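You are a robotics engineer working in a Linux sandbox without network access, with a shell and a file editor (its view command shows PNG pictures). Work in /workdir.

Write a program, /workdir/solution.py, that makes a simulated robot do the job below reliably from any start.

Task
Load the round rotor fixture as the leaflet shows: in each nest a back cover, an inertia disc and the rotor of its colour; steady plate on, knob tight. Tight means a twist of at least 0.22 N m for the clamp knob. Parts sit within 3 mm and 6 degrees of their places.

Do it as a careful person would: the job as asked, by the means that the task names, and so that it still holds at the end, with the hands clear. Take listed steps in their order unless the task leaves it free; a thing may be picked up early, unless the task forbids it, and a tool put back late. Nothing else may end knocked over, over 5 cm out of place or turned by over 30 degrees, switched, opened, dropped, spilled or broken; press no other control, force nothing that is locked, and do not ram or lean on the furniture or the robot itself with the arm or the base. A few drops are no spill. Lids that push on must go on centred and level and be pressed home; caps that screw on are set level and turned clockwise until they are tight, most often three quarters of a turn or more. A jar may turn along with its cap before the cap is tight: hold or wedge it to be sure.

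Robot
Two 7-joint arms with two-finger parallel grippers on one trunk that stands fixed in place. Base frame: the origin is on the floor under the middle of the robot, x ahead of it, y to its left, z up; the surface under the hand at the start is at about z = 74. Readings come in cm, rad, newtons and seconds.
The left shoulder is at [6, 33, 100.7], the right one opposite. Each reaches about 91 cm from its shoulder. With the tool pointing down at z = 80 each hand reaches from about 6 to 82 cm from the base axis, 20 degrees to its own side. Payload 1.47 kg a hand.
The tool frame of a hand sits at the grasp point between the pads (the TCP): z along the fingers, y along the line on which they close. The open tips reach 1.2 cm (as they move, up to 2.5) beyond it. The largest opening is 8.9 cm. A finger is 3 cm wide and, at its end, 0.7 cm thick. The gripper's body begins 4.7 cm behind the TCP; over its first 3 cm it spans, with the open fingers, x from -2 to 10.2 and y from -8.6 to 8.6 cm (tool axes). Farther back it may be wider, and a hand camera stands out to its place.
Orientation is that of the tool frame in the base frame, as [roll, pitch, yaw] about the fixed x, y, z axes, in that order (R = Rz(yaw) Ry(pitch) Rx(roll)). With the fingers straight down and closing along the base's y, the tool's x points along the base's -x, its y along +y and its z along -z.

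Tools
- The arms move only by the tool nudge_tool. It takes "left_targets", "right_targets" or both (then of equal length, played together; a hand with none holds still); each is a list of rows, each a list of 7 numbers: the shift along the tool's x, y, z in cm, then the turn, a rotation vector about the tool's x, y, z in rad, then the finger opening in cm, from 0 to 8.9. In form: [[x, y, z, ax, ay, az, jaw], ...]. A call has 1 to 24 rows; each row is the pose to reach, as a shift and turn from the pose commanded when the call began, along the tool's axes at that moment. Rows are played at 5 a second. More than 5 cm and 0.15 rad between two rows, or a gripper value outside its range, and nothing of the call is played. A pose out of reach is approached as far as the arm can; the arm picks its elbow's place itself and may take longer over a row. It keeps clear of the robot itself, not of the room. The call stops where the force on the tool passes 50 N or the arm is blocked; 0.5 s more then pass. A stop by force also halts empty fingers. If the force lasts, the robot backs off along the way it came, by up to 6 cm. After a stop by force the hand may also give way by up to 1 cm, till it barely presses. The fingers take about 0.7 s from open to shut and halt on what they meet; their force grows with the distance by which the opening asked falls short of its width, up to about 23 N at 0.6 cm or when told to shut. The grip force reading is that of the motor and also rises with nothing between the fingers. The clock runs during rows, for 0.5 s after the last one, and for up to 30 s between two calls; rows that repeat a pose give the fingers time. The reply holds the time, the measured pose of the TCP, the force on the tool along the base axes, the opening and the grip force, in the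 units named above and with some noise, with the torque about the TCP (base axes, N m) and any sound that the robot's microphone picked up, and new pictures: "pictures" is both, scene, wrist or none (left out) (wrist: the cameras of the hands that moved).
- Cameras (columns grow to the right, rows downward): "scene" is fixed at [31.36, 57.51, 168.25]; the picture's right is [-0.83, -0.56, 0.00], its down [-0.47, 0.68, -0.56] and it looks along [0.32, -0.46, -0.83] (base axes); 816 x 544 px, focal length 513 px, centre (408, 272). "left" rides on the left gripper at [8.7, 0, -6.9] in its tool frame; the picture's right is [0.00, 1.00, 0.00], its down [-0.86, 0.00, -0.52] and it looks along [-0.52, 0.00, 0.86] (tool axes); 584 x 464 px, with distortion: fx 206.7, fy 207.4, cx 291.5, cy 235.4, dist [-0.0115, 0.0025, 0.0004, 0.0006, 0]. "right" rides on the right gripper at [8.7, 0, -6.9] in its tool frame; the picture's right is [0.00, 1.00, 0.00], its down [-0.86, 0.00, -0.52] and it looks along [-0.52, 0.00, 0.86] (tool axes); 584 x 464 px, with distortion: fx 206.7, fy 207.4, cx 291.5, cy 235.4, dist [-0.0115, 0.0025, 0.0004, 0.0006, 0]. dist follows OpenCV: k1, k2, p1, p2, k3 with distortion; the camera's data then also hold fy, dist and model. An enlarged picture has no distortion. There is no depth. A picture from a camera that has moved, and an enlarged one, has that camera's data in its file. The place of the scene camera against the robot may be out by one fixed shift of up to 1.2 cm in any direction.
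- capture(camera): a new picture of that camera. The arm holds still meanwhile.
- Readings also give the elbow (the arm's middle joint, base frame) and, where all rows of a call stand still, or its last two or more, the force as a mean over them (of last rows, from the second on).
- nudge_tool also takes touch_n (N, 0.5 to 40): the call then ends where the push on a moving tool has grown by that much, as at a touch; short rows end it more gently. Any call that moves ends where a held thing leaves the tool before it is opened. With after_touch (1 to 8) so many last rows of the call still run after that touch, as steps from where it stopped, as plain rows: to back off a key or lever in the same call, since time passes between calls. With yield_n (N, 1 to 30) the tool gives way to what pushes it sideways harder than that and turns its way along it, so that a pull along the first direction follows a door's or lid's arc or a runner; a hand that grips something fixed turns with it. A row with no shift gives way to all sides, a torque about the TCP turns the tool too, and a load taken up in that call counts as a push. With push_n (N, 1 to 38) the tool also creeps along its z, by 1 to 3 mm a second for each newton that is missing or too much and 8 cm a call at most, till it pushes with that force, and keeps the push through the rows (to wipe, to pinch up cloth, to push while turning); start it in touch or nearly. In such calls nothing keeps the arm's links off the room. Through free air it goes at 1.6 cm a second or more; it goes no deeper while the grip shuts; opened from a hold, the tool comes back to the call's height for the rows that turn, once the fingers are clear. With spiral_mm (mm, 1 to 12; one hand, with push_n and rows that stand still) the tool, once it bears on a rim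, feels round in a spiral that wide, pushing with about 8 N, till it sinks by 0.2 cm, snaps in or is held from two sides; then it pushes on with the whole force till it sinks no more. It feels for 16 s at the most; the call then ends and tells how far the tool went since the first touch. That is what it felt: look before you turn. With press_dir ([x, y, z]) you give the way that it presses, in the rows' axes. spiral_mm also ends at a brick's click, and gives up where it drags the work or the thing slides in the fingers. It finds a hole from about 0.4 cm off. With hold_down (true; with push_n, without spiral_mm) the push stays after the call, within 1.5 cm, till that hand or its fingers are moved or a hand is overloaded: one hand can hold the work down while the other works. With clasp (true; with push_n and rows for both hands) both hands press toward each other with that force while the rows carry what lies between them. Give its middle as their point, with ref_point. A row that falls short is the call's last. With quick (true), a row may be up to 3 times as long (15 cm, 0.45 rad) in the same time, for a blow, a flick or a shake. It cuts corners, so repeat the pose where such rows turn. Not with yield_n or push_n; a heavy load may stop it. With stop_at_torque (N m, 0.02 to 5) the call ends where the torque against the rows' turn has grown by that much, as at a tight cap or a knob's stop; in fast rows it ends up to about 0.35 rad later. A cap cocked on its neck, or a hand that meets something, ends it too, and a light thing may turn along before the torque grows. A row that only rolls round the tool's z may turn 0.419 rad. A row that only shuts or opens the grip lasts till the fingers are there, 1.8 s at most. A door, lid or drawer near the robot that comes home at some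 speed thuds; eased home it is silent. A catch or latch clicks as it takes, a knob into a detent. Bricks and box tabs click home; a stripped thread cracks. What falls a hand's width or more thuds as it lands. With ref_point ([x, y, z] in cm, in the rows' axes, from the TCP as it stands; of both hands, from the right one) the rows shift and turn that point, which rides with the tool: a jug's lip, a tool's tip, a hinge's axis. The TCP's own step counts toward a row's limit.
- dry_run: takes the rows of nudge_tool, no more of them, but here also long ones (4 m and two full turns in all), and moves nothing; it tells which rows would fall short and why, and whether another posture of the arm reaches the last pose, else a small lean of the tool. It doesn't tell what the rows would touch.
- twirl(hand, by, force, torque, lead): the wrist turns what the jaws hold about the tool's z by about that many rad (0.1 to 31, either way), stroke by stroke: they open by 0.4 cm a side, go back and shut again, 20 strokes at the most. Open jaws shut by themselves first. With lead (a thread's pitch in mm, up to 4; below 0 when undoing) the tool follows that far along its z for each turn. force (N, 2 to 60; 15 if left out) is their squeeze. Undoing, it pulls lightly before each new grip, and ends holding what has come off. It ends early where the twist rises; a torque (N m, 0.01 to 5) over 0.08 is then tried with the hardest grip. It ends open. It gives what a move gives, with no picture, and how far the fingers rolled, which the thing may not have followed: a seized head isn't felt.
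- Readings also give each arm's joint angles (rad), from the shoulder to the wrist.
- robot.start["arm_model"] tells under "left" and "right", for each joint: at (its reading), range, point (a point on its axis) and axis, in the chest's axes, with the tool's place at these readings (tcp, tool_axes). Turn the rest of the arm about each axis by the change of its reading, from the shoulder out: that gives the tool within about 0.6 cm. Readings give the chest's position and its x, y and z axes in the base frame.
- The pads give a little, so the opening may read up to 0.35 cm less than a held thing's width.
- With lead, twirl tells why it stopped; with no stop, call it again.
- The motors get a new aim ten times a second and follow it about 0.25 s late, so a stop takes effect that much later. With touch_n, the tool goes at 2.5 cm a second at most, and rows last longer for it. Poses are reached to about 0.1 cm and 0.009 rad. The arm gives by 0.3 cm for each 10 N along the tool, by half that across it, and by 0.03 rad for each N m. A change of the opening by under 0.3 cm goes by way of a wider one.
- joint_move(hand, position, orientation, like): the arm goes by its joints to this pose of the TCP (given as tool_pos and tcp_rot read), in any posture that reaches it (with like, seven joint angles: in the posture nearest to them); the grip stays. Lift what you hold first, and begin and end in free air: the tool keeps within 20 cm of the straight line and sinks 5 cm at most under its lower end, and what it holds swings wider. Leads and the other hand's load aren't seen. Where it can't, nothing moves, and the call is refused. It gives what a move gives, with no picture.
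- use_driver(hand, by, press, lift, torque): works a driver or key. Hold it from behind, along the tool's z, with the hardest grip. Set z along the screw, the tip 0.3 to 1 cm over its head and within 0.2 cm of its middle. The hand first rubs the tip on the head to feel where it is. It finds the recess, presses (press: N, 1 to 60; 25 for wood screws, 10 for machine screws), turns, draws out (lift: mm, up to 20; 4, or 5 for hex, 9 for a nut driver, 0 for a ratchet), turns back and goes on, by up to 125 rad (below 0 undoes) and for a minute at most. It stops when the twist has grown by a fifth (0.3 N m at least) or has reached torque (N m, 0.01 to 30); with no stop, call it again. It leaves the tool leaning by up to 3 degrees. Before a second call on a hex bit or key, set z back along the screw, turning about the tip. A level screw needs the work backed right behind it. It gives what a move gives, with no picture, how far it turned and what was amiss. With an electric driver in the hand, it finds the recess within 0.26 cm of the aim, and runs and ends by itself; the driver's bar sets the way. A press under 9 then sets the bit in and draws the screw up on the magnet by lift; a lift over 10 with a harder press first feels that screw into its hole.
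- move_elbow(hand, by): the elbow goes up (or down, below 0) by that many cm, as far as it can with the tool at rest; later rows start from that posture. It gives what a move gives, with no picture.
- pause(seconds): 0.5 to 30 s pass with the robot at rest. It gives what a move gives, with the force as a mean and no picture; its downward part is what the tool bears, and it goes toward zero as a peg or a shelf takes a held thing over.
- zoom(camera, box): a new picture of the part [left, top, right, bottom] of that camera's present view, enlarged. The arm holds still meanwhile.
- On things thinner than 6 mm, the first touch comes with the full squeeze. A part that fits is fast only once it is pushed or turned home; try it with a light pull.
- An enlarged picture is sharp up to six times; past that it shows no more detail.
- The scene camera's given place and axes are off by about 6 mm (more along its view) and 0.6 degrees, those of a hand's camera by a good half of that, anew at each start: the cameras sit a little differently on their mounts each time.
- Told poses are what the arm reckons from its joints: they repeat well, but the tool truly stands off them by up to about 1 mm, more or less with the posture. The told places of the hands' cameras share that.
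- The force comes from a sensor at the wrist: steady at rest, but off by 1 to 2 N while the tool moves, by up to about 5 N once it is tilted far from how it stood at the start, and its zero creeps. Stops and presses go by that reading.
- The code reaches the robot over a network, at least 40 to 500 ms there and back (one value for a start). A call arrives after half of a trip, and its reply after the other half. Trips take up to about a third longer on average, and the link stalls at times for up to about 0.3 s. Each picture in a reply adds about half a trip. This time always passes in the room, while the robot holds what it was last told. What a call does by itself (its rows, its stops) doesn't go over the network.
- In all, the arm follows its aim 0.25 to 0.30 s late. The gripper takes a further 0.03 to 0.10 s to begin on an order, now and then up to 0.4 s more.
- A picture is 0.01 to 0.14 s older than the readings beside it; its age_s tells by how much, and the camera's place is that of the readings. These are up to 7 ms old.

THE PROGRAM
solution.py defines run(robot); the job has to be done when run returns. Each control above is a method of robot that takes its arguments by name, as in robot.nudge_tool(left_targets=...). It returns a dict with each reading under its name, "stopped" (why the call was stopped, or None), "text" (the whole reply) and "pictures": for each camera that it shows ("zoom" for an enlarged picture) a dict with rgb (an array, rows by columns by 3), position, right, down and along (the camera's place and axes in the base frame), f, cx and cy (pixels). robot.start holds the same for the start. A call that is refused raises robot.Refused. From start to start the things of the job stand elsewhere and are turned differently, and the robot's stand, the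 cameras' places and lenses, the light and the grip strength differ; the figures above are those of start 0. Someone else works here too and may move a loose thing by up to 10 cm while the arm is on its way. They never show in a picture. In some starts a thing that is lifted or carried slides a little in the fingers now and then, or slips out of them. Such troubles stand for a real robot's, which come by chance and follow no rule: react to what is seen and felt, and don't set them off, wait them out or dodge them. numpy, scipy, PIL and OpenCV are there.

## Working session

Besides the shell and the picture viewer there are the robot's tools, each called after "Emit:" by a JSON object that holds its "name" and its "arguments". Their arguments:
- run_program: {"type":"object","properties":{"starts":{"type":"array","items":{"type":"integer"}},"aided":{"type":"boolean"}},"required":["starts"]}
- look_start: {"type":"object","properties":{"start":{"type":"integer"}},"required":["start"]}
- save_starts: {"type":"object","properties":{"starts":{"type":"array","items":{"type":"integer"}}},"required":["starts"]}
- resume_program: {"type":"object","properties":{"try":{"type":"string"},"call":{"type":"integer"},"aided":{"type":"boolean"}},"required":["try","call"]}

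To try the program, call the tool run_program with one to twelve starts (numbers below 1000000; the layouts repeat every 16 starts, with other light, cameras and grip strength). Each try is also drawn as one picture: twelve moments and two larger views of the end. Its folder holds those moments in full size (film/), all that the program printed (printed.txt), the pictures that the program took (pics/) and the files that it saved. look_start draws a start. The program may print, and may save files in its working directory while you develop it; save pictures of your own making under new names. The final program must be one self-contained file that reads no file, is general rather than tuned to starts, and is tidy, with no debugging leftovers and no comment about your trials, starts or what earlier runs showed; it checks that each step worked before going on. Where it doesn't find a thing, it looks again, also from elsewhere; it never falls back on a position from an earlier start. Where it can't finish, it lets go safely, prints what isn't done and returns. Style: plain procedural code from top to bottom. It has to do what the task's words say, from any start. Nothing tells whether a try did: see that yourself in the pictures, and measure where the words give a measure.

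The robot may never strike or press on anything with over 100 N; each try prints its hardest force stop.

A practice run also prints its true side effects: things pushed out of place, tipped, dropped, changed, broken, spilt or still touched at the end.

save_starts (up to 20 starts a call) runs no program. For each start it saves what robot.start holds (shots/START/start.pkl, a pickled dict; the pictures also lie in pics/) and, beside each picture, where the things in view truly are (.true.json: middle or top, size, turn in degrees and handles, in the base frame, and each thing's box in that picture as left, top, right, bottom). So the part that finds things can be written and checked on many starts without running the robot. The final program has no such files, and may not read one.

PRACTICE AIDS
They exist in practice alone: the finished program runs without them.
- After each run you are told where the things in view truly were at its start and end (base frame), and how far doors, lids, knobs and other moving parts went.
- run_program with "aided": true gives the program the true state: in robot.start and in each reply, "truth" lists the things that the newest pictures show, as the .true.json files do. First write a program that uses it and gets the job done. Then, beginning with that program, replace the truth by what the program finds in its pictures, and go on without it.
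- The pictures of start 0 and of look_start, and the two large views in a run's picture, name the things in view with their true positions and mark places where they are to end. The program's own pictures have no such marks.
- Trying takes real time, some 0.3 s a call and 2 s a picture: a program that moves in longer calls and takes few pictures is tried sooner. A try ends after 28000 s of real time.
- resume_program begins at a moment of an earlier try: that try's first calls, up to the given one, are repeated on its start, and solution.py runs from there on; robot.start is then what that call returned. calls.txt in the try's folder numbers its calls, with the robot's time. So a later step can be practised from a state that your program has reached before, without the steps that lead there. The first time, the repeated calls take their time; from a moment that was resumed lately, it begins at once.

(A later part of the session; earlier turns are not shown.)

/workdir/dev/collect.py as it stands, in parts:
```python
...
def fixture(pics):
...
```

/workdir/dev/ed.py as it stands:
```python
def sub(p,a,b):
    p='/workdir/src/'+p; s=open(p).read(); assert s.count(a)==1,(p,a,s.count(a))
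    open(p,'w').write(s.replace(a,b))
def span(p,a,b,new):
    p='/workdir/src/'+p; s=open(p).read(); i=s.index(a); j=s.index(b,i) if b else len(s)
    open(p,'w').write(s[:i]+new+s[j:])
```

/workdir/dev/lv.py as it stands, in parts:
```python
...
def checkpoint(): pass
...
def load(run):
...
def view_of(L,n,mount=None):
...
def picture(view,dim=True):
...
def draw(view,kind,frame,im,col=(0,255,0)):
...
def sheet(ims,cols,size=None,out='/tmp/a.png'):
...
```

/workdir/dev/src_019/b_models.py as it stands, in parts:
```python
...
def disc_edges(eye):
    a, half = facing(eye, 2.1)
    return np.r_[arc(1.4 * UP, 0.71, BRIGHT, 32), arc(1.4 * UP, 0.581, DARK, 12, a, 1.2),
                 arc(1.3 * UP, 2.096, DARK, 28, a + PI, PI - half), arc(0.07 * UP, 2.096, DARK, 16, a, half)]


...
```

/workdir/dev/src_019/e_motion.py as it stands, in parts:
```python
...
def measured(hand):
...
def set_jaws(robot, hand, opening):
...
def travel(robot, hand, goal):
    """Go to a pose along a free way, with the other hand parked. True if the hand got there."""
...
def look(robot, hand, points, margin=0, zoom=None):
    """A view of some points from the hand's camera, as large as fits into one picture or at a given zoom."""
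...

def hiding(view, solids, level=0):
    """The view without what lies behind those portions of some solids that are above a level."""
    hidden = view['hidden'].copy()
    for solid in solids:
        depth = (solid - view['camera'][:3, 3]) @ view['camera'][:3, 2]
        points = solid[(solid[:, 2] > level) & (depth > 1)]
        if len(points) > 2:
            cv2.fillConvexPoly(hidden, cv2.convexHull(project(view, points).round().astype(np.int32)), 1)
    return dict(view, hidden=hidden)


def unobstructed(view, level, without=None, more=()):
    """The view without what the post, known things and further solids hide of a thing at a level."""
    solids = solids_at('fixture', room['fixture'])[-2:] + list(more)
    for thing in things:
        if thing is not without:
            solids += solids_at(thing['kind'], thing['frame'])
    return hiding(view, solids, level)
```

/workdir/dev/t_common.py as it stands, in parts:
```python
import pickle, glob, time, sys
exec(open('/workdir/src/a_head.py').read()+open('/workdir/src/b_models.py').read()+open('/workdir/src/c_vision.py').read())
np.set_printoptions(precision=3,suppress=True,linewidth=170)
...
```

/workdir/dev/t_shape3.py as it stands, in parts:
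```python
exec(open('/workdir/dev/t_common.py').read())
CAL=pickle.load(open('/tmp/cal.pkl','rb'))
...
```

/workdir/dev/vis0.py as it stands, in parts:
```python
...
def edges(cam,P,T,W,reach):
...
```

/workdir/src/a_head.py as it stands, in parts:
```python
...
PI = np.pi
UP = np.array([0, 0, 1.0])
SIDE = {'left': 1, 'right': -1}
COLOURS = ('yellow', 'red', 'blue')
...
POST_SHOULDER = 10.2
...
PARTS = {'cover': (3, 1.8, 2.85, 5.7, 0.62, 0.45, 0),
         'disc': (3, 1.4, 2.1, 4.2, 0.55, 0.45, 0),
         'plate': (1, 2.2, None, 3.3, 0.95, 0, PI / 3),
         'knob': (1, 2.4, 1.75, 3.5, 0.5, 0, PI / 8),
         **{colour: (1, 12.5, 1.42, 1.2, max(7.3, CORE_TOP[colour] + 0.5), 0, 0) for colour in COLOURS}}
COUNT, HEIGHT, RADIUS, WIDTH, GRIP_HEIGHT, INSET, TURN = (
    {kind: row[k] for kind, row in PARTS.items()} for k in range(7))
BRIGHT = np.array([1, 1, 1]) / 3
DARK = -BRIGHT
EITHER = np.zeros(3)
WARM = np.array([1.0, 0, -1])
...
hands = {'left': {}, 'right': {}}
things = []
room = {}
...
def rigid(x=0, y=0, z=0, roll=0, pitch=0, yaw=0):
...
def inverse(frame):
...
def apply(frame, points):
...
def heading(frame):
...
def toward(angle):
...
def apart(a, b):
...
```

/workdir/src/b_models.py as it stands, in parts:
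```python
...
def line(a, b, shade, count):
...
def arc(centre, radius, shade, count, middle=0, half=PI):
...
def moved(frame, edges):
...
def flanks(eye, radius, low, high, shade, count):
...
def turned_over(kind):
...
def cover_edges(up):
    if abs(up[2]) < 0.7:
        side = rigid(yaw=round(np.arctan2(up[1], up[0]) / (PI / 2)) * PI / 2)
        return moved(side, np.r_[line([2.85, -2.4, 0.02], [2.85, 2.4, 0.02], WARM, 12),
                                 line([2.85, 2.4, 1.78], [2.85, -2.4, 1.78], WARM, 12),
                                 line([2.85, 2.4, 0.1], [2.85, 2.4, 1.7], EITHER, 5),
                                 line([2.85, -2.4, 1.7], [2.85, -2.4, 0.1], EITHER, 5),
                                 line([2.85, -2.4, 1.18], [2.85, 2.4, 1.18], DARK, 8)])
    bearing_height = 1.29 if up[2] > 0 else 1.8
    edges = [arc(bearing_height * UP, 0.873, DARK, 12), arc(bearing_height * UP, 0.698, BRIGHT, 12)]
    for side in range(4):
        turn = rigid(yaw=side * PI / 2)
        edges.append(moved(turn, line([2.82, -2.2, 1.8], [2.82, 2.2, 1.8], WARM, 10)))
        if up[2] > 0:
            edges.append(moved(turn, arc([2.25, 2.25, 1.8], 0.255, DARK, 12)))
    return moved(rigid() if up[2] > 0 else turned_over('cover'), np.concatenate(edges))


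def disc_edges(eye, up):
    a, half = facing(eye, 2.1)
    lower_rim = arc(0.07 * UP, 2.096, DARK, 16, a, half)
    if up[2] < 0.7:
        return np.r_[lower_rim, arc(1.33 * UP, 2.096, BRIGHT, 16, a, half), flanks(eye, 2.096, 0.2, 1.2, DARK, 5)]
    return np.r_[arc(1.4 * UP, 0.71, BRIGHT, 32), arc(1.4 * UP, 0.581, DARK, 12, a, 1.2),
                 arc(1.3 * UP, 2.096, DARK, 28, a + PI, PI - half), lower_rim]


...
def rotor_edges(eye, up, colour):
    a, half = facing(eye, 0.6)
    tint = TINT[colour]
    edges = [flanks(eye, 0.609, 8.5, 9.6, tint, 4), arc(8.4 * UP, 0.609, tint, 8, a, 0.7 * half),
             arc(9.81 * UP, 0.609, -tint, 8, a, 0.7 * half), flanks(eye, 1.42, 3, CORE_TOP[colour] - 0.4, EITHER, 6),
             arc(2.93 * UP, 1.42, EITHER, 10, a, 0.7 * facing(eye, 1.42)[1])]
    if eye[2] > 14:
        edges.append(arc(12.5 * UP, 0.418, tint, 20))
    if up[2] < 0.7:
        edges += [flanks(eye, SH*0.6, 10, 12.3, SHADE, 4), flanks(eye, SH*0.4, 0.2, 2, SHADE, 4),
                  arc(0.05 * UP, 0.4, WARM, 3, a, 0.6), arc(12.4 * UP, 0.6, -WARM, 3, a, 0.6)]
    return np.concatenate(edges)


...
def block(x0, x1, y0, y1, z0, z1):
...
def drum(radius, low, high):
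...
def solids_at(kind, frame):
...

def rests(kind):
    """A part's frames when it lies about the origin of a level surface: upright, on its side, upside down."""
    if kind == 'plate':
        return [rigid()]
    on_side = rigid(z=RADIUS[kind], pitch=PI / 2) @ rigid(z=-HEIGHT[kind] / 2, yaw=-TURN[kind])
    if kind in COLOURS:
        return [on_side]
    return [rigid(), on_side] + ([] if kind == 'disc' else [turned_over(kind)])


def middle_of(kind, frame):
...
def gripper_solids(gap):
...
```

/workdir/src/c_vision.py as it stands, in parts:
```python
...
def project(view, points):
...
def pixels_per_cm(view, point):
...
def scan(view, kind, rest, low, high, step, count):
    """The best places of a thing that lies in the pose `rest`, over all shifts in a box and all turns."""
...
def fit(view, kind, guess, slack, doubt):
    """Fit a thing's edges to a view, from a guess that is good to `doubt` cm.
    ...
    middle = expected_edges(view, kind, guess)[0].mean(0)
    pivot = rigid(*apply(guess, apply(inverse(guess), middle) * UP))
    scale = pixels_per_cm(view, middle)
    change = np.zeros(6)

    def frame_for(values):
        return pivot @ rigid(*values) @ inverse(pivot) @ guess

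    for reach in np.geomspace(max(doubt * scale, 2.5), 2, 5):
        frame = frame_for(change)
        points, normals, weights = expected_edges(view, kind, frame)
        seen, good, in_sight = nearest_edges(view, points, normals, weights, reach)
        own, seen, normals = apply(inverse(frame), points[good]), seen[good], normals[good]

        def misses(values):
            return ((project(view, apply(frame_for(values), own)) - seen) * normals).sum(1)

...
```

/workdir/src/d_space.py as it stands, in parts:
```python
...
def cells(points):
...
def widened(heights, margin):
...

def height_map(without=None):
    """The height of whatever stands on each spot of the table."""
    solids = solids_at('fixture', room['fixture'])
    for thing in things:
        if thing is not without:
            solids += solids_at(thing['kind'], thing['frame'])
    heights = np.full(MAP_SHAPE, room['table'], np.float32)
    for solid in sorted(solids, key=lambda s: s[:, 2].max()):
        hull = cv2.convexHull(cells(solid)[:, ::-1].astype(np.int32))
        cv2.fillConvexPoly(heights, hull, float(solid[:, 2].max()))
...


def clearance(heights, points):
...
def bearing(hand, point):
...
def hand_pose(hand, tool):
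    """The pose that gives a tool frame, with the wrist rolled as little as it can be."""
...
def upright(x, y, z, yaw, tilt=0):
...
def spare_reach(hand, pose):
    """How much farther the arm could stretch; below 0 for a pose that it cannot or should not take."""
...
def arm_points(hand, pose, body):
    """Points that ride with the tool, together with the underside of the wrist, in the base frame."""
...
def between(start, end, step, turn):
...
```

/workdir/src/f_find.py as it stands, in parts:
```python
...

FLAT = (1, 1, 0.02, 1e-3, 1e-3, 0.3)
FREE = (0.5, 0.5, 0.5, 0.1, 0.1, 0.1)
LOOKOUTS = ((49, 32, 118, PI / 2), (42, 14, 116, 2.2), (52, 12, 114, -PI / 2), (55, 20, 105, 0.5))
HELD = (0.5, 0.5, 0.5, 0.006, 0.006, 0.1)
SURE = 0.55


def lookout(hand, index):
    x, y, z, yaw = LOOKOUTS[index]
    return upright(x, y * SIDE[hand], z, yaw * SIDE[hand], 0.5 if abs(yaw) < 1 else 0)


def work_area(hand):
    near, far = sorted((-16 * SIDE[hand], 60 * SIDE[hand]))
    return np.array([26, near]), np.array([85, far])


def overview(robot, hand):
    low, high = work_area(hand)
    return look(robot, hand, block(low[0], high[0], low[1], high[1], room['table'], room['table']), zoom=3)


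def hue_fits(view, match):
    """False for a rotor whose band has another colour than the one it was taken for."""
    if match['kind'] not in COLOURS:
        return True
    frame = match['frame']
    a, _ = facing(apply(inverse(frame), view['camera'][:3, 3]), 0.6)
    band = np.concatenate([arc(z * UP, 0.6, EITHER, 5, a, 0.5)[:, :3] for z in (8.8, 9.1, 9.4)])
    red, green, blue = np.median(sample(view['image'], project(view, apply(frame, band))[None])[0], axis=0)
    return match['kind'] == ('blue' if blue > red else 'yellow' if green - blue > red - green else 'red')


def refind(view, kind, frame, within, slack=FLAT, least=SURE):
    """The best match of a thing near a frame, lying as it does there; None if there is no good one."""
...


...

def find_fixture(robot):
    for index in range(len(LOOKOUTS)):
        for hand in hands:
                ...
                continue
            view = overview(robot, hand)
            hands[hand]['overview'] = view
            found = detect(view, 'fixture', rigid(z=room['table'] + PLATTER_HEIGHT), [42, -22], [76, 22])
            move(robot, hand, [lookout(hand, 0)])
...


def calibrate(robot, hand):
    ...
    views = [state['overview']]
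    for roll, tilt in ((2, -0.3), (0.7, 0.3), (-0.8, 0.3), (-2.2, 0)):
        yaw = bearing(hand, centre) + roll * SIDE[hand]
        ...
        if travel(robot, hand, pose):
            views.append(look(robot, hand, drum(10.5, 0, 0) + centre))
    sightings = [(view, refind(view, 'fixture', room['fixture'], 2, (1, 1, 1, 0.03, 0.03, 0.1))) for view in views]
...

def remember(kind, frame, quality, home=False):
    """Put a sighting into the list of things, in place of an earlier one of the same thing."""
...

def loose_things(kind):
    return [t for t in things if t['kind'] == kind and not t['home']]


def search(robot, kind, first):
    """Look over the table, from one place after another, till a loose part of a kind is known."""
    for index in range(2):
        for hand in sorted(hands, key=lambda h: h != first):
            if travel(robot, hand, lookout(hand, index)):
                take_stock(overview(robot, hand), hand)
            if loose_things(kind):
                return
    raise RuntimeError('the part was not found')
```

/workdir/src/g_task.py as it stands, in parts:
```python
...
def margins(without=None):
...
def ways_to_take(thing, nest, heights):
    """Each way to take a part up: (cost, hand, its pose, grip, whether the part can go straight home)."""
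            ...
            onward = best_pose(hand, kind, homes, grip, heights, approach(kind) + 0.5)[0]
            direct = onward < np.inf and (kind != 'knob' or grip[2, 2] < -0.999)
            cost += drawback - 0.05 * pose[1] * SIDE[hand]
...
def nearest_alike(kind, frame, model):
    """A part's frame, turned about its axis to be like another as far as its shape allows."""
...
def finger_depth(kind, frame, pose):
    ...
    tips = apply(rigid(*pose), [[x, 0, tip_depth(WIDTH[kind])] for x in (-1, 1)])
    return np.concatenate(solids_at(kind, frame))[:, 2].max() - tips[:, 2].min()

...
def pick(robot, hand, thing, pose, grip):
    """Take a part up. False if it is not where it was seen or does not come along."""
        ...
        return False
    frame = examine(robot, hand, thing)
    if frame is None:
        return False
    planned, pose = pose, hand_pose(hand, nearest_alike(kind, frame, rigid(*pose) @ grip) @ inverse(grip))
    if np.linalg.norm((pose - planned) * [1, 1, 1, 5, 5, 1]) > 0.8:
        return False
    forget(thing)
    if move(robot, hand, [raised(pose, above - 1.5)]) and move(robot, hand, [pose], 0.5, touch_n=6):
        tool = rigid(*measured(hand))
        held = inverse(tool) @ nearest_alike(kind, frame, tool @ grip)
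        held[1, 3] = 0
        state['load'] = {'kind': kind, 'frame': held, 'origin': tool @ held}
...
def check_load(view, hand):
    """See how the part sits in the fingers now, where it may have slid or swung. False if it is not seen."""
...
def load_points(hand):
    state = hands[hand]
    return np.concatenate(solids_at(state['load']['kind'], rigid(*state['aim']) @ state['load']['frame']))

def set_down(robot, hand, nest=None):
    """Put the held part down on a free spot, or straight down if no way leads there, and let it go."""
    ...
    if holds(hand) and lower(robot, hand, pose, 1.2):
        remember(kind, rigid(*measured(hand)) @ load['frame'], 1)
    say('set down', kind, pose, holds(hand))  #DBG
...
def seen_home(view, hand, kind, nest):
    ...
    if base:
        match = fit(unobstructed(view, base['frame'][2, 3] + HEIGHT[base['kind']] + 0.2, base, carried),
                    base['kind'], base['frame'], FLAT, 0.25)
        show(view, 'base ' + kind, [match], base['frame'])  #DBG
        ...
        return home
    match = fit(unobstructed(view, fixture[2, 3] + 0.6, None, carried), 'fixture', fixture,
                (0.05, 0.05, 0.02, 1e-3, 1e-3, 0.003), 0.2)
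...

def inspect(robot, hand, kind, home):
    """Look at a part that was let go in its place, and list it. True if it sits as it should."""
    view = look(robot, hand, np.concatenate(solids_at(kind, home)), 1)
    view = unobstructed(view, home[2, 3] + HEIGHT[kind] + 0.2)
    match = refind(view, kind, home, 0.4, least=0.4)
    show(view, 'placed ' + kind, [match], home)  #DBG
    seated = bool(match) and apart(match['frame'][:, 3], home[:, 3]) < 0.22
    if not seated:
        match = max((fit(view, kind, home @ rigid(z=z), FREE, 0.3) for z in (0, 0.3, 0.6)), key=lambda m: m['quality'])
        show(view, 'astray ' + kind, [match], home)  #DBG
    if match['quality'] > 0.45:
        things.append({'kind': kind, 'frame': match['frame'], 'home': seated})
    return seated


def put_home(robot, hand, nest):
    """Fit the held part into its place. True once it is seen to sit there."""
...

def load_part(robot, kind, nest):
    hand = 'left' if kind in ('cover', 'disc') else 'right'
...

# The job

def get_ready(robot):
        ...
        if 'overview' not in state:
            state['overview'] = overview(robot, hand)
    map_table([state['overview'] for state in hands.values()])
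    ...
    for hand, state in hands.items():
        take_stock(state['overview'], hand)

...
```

View /tmp/a.png

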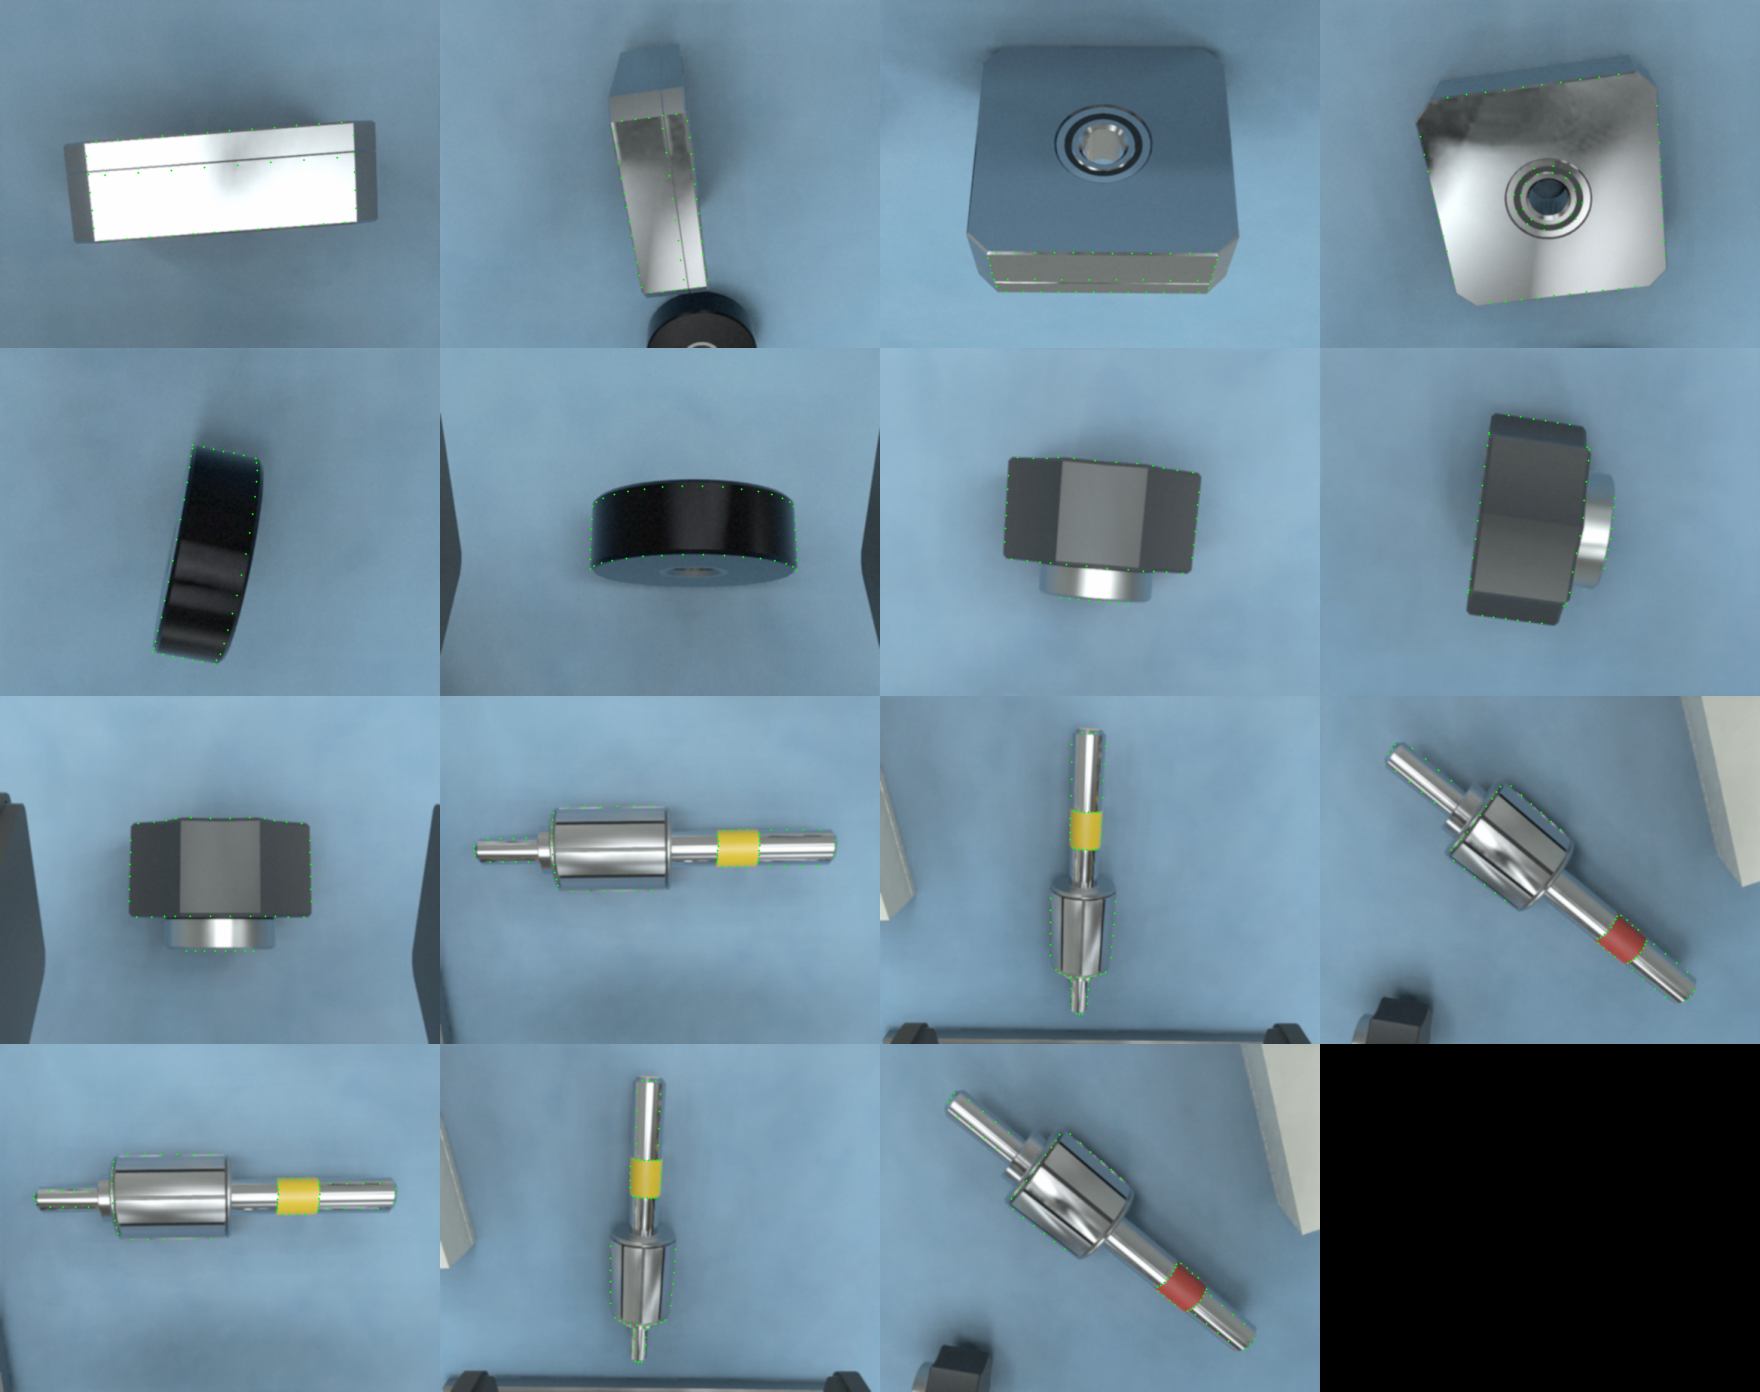

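```bash
cd /workdir; python3 - <<'E'
import sys; sys.path.insert(0,'/workdir/dev')
from ed import *
sub('b_models.py',"line([2.85, -2.4, 1.18], [2.85, 2.4, 1.18], DARK, 8)","line([2.85, -2.4, 1.28], [2.85, 2.4, 1.28], DARK, 8)")
sub('b_models.py',"""    lower_rim = arc(0.07 * UP, 2.096, DARK, 16, a, half)
    if up[2] < 0.7:
        return np.r_[lower_rim, arc(1.33 * UP, 2.096, BRIGHT, 16, a, half), flanks(eye, 2.096, 0.2, 1.2, DARK, 5)]
""","""    if up[2] < 0.7:
        return np.r_[arc(0 * UP, 2.03, DARK, 16, a, half), arc(1.4 * UP, 2.03, BRIGHT, 16, a, half),
                     flanks(eye, 2.096, 0.2, 1.2, DARK, 5)]
""")
sub('b_models.py',"PI - half), lower_rim]","PI - half), arc(0.07 * UP, 2.096, DARK, 16, a, half)]")
sub('b_models.py',"flanks(eye, SH*0.6, 10, 12.3, SHADE, 4), flanks(eye, SH*0.4, 0.2, 2, SHADE, 4)","flanks(eye, 0.6, 10, 12.3, EITHER, 4), flanks(eye, 0.4, 0.2, 2, EITHER, 4)")
E
grep -H "placed cover q 0.4\|pick disc q 0.6\|pick plate q 0.6" runs/019*/trace.txt | cut -c1-150
```

```text
runs/019_start12/trace.txt:357   #38 pick plate q 0.62 at [ 48.82 -23.88  73.89] off [ 0.06  0.02 -0.05] [ 0.     0.    -0.002] ERR [ 1.52 -0.78 -0.11
runs/019_start14/trace.txt:184   #19 pick disc q 0.62 at [61.22 33.29 74.01] off [ 0.01 -0.04  0.  ] [-0.  0. -0.] ERR [-0.08  0.09  0.01]
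runs/019_start15/trace.txt:405   #37 pick plate q 0.64 at [ 41.75 -25.15  74.07] off [-0.05 -0.01 -0.03] [ 0. -0.  0.] ERR [-1.65  0.25  0.07]
runs/019_start17/trace.txt:408   #31 pick disc q 0.67 at [39.45  3.9  74.05] off [-0.12 -0.02  0.  ] [-0.  0.  0.] ERR [-0.15  0.    0.05]
runs/019_start19/trace.txt:168   #15 placed cover q 0.41 at [65.13  0.49 76.5 ] off [ 0.04  0.02 -0.01] [ 0.    -0.     0.003] ERR [ 0.03 -0.01 -0.1 ]
```

```bash
cd /workdir; cat > /tmp/k.py <<'E'
__name__='x'
exec(open('/workdir/dev/lv.py').read())
ims=[]
for run,n in (('019_start14',19),('019_start17',31),('019_start19',15),('019_start12',38)):
    L=load(run); view=view_of(L,n); tag,kind,fr,g,q=view['v']['shows'][0]
    th=[t for t in things if t['kind']==kind and apart(t['frame'][:,3],fr[:,3])<1]
    view=unobstructed(view,fr[2,3]+HEIGHT[kind]+(0.2 if 'placed' in tag else 0),th[0] if th else None)
    m=fit(view,kind,fr,FLAT,.3); im=draw(view,kind,fr,picture(view),(255,0,0))
    for u in m['seen']: cv2.circle(im,tuple(np.round(u).astype(int).tolist()),2,(0,255,0),-1)
    print(m['quality'],fit(view,kind,fr,(1,1,1,.3,.3,.3),.3)['quality']); ims.append(im)
sheet(ims,4,(440,348))
E
python3 /tmp/k.py
```

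```text
1.0 1.0
1.0 1.0
0.6517857142857143 0.6517857142857143
0.7428571428571429 0.7428571428571429
```

View /tmp/a.png

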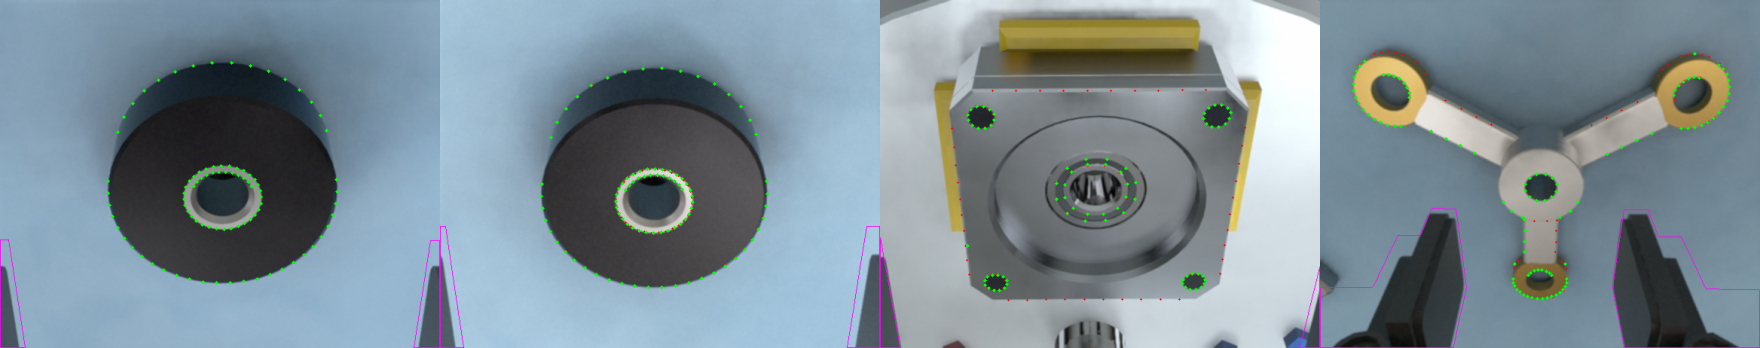

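```bash
cd /workdir; python3 - <<'E'
import sys; sys.path.insert(0,'/workdir/dev')
from ed import *
sub('c_vision.py',"    for reach in np.geomspace(max(doubt * scale, 2.5), 2, 5):","    for reach in np.tile(np.geomspace(max(doubt * scale, 2.5), 2, 4), 2):")
sub('b_models.py',"""        edges.append(moved(turn, line([2.82, -2.2, 1.8], [2.82, 2.2, 1.8], WARM, 10)))
""","""        edges += [moved(turn, line([2.82, -half, 1.8], [2.82, half, 1.8], shade, 5))
                  for half, shade in ((2.4, WARM), (2, EITHER))]
""")
span('e_motion.py',"def hiding(",None,'''def hiding(view, solids, level=0, within=np.inf):
    """The view without what lies behind some solids, as far as they are above a level and within a distance."""
    hidden = view['hidden'].copy()
    for solid in solids:
        away = solid - view['camera'][:3, 3]
        points = solid[(solid[:, 2] > level) & (away @ view['camera'][:3, 2] > 1) & (np.linalg.norm(away, axis=1) < within)]
        if len(points) > 2:
            cv2.fillConvexPoly(hidden, cv2.convexHull(project(view, points).round().astype(np.int32)), 1)
    return dict(view, hidden=hidden)


def known_solids(without=None):
    return [solid for thing in things if thing is not without for solid in solids_at(thing['kind'], thing['frame'])]


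def unobstructed(view, points, without=None, more=()):
    """The view without what the post, known things and further solids hide of some points."""
    solids = solids_at('fixture', room['fixture'])[-2:] + known_solids(without) + list(more)
    return hiding(view, solids, points[:, 2].max() + 0.2, np.linalg.norm(points - view['camera'][:3, 3], axis=1).max())
''')
sub('b_models.py',"def rests(kind):","def points_at(kind, frame):\n    return np.concatenate(solids_at(kind, frame))\n\n\ndef rests(kind):")
# known_solids belongs with the map
s=open('/workdir/src/e_motion.py').read(); i=s.index('def known_solids'); j=s.index('def unobstructed'); ks=s[i:j]; open('/workdir/src/e_motion.py','w').write(s[:i]+s[j:])
span('d_space.py',"def height_map(","    heights = np.full",ks+'''def height_map(without=None):
    """The height of whatever stands on each spot of the table."""
    solids = solids_at('fixture', room['fixture']) + known_solids(without)
''')

span('f_find.py',"FLAT = ","def hue_fits(",'''FLAT = (1, 1, 0.02, 1e-3, 1e-3, 0.3)
LOOSE = (1, 1, 1, 0.3, 0.3, 0.3)
HELD = (0.5, 0.5, 0.5, 0.006, 0.006, 0.1)
LOOKOUTS = ((49, 32, 118, PI / 2), (42, 14, 116, 2.2), (52, 12, 114, -PI / 2), (55, 20, 105, 0.5))
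ROUND_VIEWS = ((2, -0.3), (0.7, 0.3), (-0.8, 0.3), (-2.2, 0))


def lookout(hand, index):
    x, y, z, yaw = LOOKOUTS[index]
    return upright(x, y * SIDE[hand], z, yaw * SIDE[hand], 0.5 if abs(yaw) < 1 else 0)


def viewpoint(hand, point, height, roll, tilt):
    """A pose in reach from which the hand's camera looks down at a point."""
    yaw = bearing(hand, point) + roll * SIDE[hand]
    pose = upright(*(point + (0.3 * height - 4.3 - (height + 4) * tilt) * toward(yaw) + height * UP), yaw, tilt)
    nearer = between(pose, np.r_[lookout(hand, 1)[:2], pose[2:]], 1, 1)
    return next((p for p in [pose, *nearer] if spare_reach(hand, p) > 2), nearer[-1])


def work_area(hand):
    near, far = sorted((-16 * SIDE[hand], 64 * SIDE[hand]))
    return np.array([[22, near], [86, far]])


def overview(robot, hand, area):
    return look(robot, hand, block(*area.T.ravel(), room['table'], room['table']), zoom=3)


''')
span('f_find.py',"def refind(","def find_fixture(",'''def guesses_near(view, kind, frame, within):
    rest = rigid(-frame[0, 3], -frame[1, 3]) @ frame
    return scan(view, kind, rest, frame[:2, 3] - within, frame[:2, 3] + within, 0.2 if within < 1.5 else 0.4, 1)


def refind(view, kind, frame, within, slack=FLAT):
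    """The best match of a thing near a frame, lying as it does there; None if there is no good one."""
    matches = [fit(view, kind, guess, slack, 0.3) for guess in guesses_near(view, kind, frame, within)]
    return next((m for m in matches if m['quality'] > 0.55 and hue_fits(view, m)), None)


def recognise(view, kind, frame, within):
    """Like refind, for a part that may also lean, lie on something else or be turned over."""
    matches = []
    for guess in guesses_near(view, kind, frame, within):
        for start in [guess] + [guess @ turned_over(kind)] * (kind in ('cover', 'knob')):
            match = fit(view, kind, start, FLAT, 0.4)
            if match['quality'] < 0.7:
                middle = rigid(*middle_of(kind, start))
                leans = [rigid()] + [rigid(0, 0, 0, *0.4 * toward(k * PI / 3)) for k in range(6)]
                loose = max((fit(view, kind, middle @ lean @ inverse(middle) @ start, LOOSE, 0.5) for lean in leans),
                            key=lambda m: m['quality'])
                match = loose if loose['quality'] > match['quality'] + 0.1 else match
            matches.append(match)
    match = max(matches, key=lambda m: m['support'], default=None)
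    return match if match and match['quality'] > 0.5 and hue_fits(view, match) else None


def detect(view, kind, rest, area, judge=refind):
    matches = [judge(view, kind, guess, 0.7) for guess in scan(view, kind, rest, *area, 0.5, 7)]
    return sorted(filter(None, matches), key=lambda m: -m['quality'])


''')
sub('f_find.py',"            view = overview(robot, hand)\n","            view = overview(robot, hand, work_area(hand))\n")
sub('f_find.py',"PLATTER_HEIGHT), [42, -22], [76, 22])","PLATTER_HEIGHT), [[42, -22], [76, 22]])")
span('f_find.py',"    for roll, tilt in ((2, -0.3)","            views.append(look(",'''    for roll, tilt in ROUND_VIEWS:
        if travel(robot, hand, viewpoint(hand, centre, 21, roll, tilt)):
''')
span('f_find.py',"def remember(",None,'''def loose_things(kind):
    return [t for t in things if t['kind'] == kind and not t['home']]


def missing(kind):
    return sum(t['kind'] == kind for t in things) < COUNT[kind]


def forget(*gone):
    things[:] = [t for t in things if all(t is not g for g in gone)]


def remember(kind, frame, quality=1, home=False):
    """Put a sighting into the list of things, in place of an earlier one of the same thing."""
    middle = middle_of(kind, frame)
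    forget(*[t for t in loose_things(kind) if apart(middle_of(kind, t['frame']), middle) < 1.5])
    things.append({'kind': kind, 'frame': frame, 'quality': quality, 'home': home})


def take_stock(view, area):
    """List what stands upright on the table, and in the holder."""
    view = hiding(view, solids_at('fixture', room['fixture']))
    found = [match for kind in ('holder', *PARTS)
             for match in detect(view, kind, rigid(z=room['table'] + (0.6 if kind in COLOURS else 0)), area)]
    taken = []
    for match in sorted(found, key=lambda m: -m['quality']):
        kind, place = match['kind'], match['frame'][:3, 3]
        rivals = [m for m in taken if 'holder' not in (kind, m['kind']) and apart(m['frame'][:, 3], place) < 3]
        if (match['quality'] > (0.6 if kind == 'holder' else 0.66) and room['top'][tuple(cells(place))]
                and not rivals and sum(m['kind'] == kind for m in taken) < COUNT.get(kind, 1)):
            taken.append(match)
            remember(kind, match['frame'], match['quality'])
            say('  seen', kind, place, '%.0f' % np.degrees(heading(match['frame'])), 'q %.2f' % match['quality'])  #DBG


def is_new(view, match):
    """False for a match that is only another sight of a listed part, or that lies under the table."""
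    middle = middle_of(match['kind'], match['frame'])
    twins = [middle_of(t['kind'], t['frame']) for t in things if t['kind'] == match['kind']]
    gaps = [apart(project(view, middle), project(view, twin)) / pixels_per_cm(view, middle) for twin in twins]
    return min(gaps, default=9) > 0.8 and middle[2] > room['table'] - 0.5


def hunt(view, kind, area):
    """What may be a fallen part, on the table or on the fixture and in any pose; the likeliest first."""
    centre = room['fixture'][:3, 3]
    on_fixture = centre[:2] + [[-12], [12]]
    levels = [(room['table'], area), (centre[2], on_fixture)]
    levels += [(centre[2] + POST_SHOULDER + 2, on_fixture)] * (kind in ('plate', 'knob'))
    found = []
    for level, box in levels:
        found += detect(view, kind, rigid(z=level), box, recognise)
        for rest in rests(kind):
            if abs(rest[2, 2]) < 0.5:
                free = view if kind in COLOURS else hiding(view, known_solids())
                found += detect(free, kind, rigid(z=level) @ rest, box, recognise)
    return sorted((m for m in found if is_new(view, m)), key=lambda m: -m['support'])


def examine(robot, hand, kind, frame, without=None):
    """Look from close by at a part that should lie in a frame. Gives its match, or None."""
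    points = points_at(kind, frame)
    view = unobstructed(look(robot, hand, points, 1.4), points, without)
    match = recognise(view, kind, frame, 1.2)
    show(view, 'pick ' + kind, [match], frame)  #DBG
    return match if match and (without or is_new(view, match)) else None


def confirm(robot, hand, kind, frame):
    """Go and see whether a part really lies in a frame, and list it if it does."""
    heights = widened(height_map(), 1.5)
    body = np.concatenate(gripper_solids(8.9))
    middle = middle_of(kind, frame)
    for height, roll in product((10, 14, 19), (0.4, -1, 1.8, -2.2)):
        pose = viewpoint(hand, middle, height + (points_at(kind, frame)[:, 2].max() - middle[2]) / 2, roll, 0.2)
        if clearance(heights, arm_points(hand, pose, body)) > 1.5 and travel(robot, hand, pose):
            match = examine(robot, hand, kind, frame)
            if match:
                remember(kind, match['frame'], match['quality'])
            return


def search(robot, kind, first):
    """Look below a hand, then at the table and the fixture from many sides, till no part of a kind is missing."""
    other = 'right' if first == 'left' else 'left'
    below, centre = np.r_[hands[first]['aim'][:2], room['fixture'][2, 3]], room['fixture'][:3, 3]
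    near = [(first, viewpoint(first, point, 22, *way), point[:2] + [[-16], [16]])
            for point, way in zip((below, below, centre, centre), ROUND_VIEWS[1::2] + ROUND_VIEWS[::2])]
    wide = [(hand, lookout(hand, index), work_area(hand)) for index in range(len(LOOKOUTS)) for hand in (first, other)]
    for hand, pose, area in near[:1] + wide[:2] + near[1:] + wide[2:]:
        set_jaws(robot, hand, 8.9)
        if not travel(robot, hand, pose):
            continue
        view = overview(robot, hand, area)
        take_stock(view, area)
        for match in hunt(view, kind, area)[:3] if missing(kind) else ():
            show(view, 'hunt ' + kind, [match], match['frame'])  #DBG
            if missing(kind):
                confirm(robot, hand, kind, match['frame'])
        if not missing(kind):
            return
''')

# task
sub('g_task.py',"""    frame = examine(robot, hand, thing)
    if frame is None:
        return False
    planned, pose = pose, hand_pose(hand, nearest_alike(kind, frame, rigid(*pose) @ grip) @ inverse(grip))
    if np.linalg.norm((pose - planned) * [1, 1, 1, 5, 5, 1]) > 0.8:
        return False
    forget(thing)
""","""    match = examine(robot, hand, kind, thing['frame'], thing)
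    forget(thing)
    if not match:
        return False
    frame = nearest_alike(kind, match['frame'], rigid(*pose) @ grip)
    planned, pose = pose, hand_pose(hand, frame @ inverse(grip))
    if np.linalg.norm((pose - planned) * [1, 1, 1, 5, 5, 1]) > 0.8:
        remember(kind, frame, match['quality'])
        return False
""")
sub('g_task.py',"        held = inverse(tool) @ nearest_alike(kind, frame, tool @ grip)\n","        held = inverse(tool) @ frame\n")
sub('g_task.py',"        remember(kind, rigid(*measured(hand)) @ load['frame'], 1)","        remember(kind, rigid(*measured(hand)) @ load['frame'])")
sub('g_task.py',"    return np.concatenate(solids_at(kind, frame))[:, 2].max() - tips","    return points_at(kind, frame)[:, 2].max() - tips")
sub('g_task.py',"    return np.concatenate(solids_at(state['load']['kind'], rigid(*state['aim']) @ state['load']['frame']))","    return points_at(state['load']['kind'], rigid(*state['aim']) @ state['load']['frame'])")
sub('g_task.py',"""        match = fit(unobstructed(view, base['frame'][2, 3] + HEIGHT[base['kind']] + 0.2, base, carried),
""","""        match = fit(unobstructed(view, points_at(base['kind'], base['frame']), base, carried),
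""")
sub('g_task.py',"unobstructed(view, fixture[2, 3] + 0.6, None, carried)","unobstructed(view, apply(fixture, drum(10, 0, 0.4)), None, carried)")
sub('g_task.py',"direct = onward < np.inf and (kind != 'knob' or grip[2, 2] < -0.999)","direct = onward < np.inf and (kind in COLOURS or -grip[2, 2] > (0.999 if kind == 'knob' else 0.9))")
span('g_task.py',"def inspect(","def put_home(",'''def inspect(robot, hand, kind, home):
    """Look at a part that was let go in its place. True if it sits as it should; it is then listed."""
    points = points_at(kind, home)
    view = unobstructed(look(robot, hand, points, 1), points)
    guesses = [home] + guesses_near(view, kind, home, 0.4)
    match = max((fit(view, kind, guess, FLAT, 0.3) for guess in guesses), key=lambda m: m['quality'])
    show(view, 'placed ' + kind, [match], home)  #DBG
    seated = match['quality'] > 0.42 and apart(match['frame'][:, 3], home[:, 3]) < 0.22
    if seated:
        remember(kind, match['frame'], home=True)
    return seated


''')
span('g_task.py',"def load_part(","# The job",'''def urgency(thing):
    """Parts that lie on the fixture or on others go first, doubtful sightings last."""
    middle = middle_of(thing['kind'], thing['frame'])
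    return 100 * (apart(middle, room['fixture'][:, 3]) < 12) + 3 * middle[2] + 10 * min(thing['quality'], 0.75)


def load_part(robot, kind, nest):
    hand = 'left' if kind in ('cover', 'disc') else 'right'
    for _ in range(14):
        if missing(kind):
            search(robot, kind, hand)
        if not loose_things(kind):
            raise RuntimeError('a part was not found')
        ways = [(cost - urgency(thing), *way, thing) for thing in loose_things(kind)
                for cost, *way in ways_to_take(thing, nest, margins(thing))]
        if not ways:
            raise RuntimeError('no hand can take a part up')
        _, hand, pose, grip, direct, thing = min(ways, key=lambda way: way[0])
        checkpoint()  #DBG
        say('=== plan', kind, nest, hand, pose, 'direct', direct, 'cost %.1f' % (_ + urgency(thing)), 'theta %.2f' % np.arccos(-grip[2, 2]))  #DBG
        if pick(robot, hand, thing, pose, grip):
            if not direct:
                set_down(robot, hand, nest)
            elif put_home(robot, hand, nest):
                return
    raise RuntimeError('a part would not go in')


''')
sub('g_task.py',"state['overview'] = overview(robot, hand)","state['overview'] = overview(robot, hand, work_area(hand))")
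sub('g_task.py',"take_stock(state['overview'], hand)","take_stock(state['overview'], work_area(hand))")
E
cat > dev/t_reg.py <<'E'
__name__='x'
exec(open('/workdir/dev/lv.py').read())
import collections,os
def say(*a): pass
mode=sys.argv[1]; runs=sorted(os.path.basename(os.path.dirname(f)) for r in sys.argv[2:] for f in glob.glob(f'/workdir/runs/{r}*/log.pkl'))
def truth_of(v,kind):
    return [np.array(t['centre']) for t in v['truth'] or [] if kind in t['name'] and 'centre' in t]
R=collections.defaultdict(list)
for run in runs:
    L=pickle.load(open(f'/workdir/runs/{run}/log.pkl','rb'))
    if mode=='close':
      for v in L['views']:
        for tag,kind,fr,guess,q in v['shows']:
            if fr is None or kind=='fixture' or tag.split()[0] not in('pick','placed','held'): continue
            view=view_of(L,v['n']); th=[t for t in things if t['kind']==kind and apart(t['frame'][:,3],guess[:,3])<1]
            if 'pick' in tag: m=recognise(unobstructed(view,points_at(kind,guess),th[0] if th else None),kind,guess,1.2)
            elif 'held' in tag:
                hands['left']['load']=dict(v['load']); m=None
                got=[]
                def show(view,tag,ms,g): got.extend(ms)
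                check_load(view,'left'); m=got[0]
            else:
                view=unobstructed(view,points_at(kind,guess)); m=max((fit(view,kind,g,FLAT,.3) for g in [guess]+guesses_near(view,kind,guess,.4)),key=lambda m:m['quality'])
            c=truth_of(v,kind)
            if m is None: print('NONE',run,v['n'],tag); continue
            if m['frame'][2,2]<.995: print('TILT',run,v['n'],tag,m['frame'][2,2],m['quality'])
            mid=middle_of(kind,m['frame']); old=middle_of(kind,fr)
            if kind=='plate' or not c: c=[old]
            c=min(c,key=lambda p:np.linalg.norm(p-mid))
            R[tag].append((m['quality'],apart(mid,c),abs(mid-c)[2],apart(old,c)))
    else:
      things[:]=[]; seen=[]
      for n in (0,1):
        v=L['views'][n]; S=L['states'][min(L['states'])]
        view=view_of(L,n,S['hands'][v['hand']]['mount']); things[:]=seen
        t0=time.time(); take_stock(view,work_area(v['hand'])); seen=list(things)
      out=[]
      for t in seen:
        c=truth_of(L['views'][0],t['kind'])+truth_of(L['views'][1],t['kind'])
        e=min([apart(middle_of(t['kind'],t['frame']),p) for p in c],default=-1)
        R[t['kind']].append((t['quality'],e,0,0))
      print(run,dict(collections.Counter(t['kind'] for t in seen)) if len(seen)!=12 else 'all 12','%.1fs'%(time.time()-t0))
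for k,r in sorted(R.items()):
    r=np.array(r); print('%-14s n=%d q min %.2f med %.2f  xy med %.2f max %.2f  z max %.2f | old xy med %.2f max %.2f'%(k,len(r),r[:,0].min(),np.median(r[:,0]),np.median(r[:,1]),r[:,1].max(),r[:,2].max(),np.median(r[:,3]),r[:,3].max()))
E
dev/build.sh; (OMP_NUM_THREADS=1 python3 dev/t_reg.py stock 019 016 > /tmp/o1 2>&1 &) ; OMP_NUM_THREADS=1 timeout 560 python3 dev/t_reg.py close 019 ; cat /tmp/o1
```

```text
1425 solution.py
held blue      n=9 q min 0.71 med 0.86  xy med 0.06 max 0.17  z max 0.21 | old xy med 0.06 max 0.17
held cover     n=31 q min 0.82 med 0.87  xy med 0.06 max 0.18  z max 0.27 | old xy med 0.06 max 0.18
held disc      n=28 q min 0.76 med 0.91  xy med 0.08 max 0.17  z max 0.29 | old xy med 0.08 max 0.23
held knob      n=9 q min 1.00 med 1.00  xy med 0.07 max 0.15  z max 0.23 | old xy med 0.07 max 0.15
held plate     n=9 q min 0.69 med 0.73  xy med 0.00 max 0.00  z max 0.00 | old xy med 0.00 max 0.00
held red       n=9 q min 0.91 med 0.96  xy med 0.06 max 0.12  z max 0.15 | old xy med 0.06 max 0.13
held yellow    n=9 q min 0.89 med 0.95  xy med 0.08 max 0.13  z max 0.15 | old xy med 0.08 max 0.13
pick blue      n=9 q min 0.89 med 0.95  xy med 0.10 max 0.15  z max 0.15 | old xy med 0.10 max 0.15
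pick cover     n=33 q min 0.91 med 0.96  xy med 0.05 max 0.16  z max 0.16 | old xy med 0.05 max 0.16
pick disc      n=29 q min 1.00 med 1.00  xy med 0.08 max 0.19  z max 0.11 | old xy med 0.08 max 0.19
pick knob      n=9 q min 0.95 med 0.98  xy med 0.10 max 0.16  z max 0.09 | old xy med 0.11 max 0.18
pick plate     n=9 q min 0.65 med 0.74  xy med 0.00 max 0.04  z max 0.06 | old xy med 0.00 max 0.00
pick red       n=9 q min 0.91 med 0.97  xy med 0.08 max 0.16  z max 0.14 | old xy med 0.08 max 0.16
pick yellow    n=9 q min 0.89 med 0.94  xy med 0.07 max 0.16  z max 0.15 | old xy med 0.07 max 0.17
placed blue    n=9 q min 0.92 med 0.98  xy med 0.05 max 0.09  z max 0.17 | old xy med 0.05 max 0.09
placed cover   n=29 q min 0.81 med 0.86  xy med 0.05 max 0.19  z max 0.24 | old xy med 0.05 max 0.19
placed disc    n=27 q min 0.78 med 0.89  xy med 0.06 max 0.15  z max 0.24 | old xy med 0.06 max 0.15
placed knob    n=9 q min 0.66 med 0.72  xy med 0.07 max 0.15  z max 0.19 | old xy med 0.07 max 0.15
placed plate   n=9 q min 0.52 med 0.61  xy med 0.00 max 0.01  z max 0.00 | old xy med 0.00 max 0.00
placed red     n=9 q min 0.92 med 0.98  xy med 0.05 max 0.14  z max 0.17 | old xy med 0.05 max 0.14
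placed yellow  n=9 q min 0.97 med 0.98  xy med 0.05 max 0.14  z max 0.17 | old xy med 0.05 max 0.14
```

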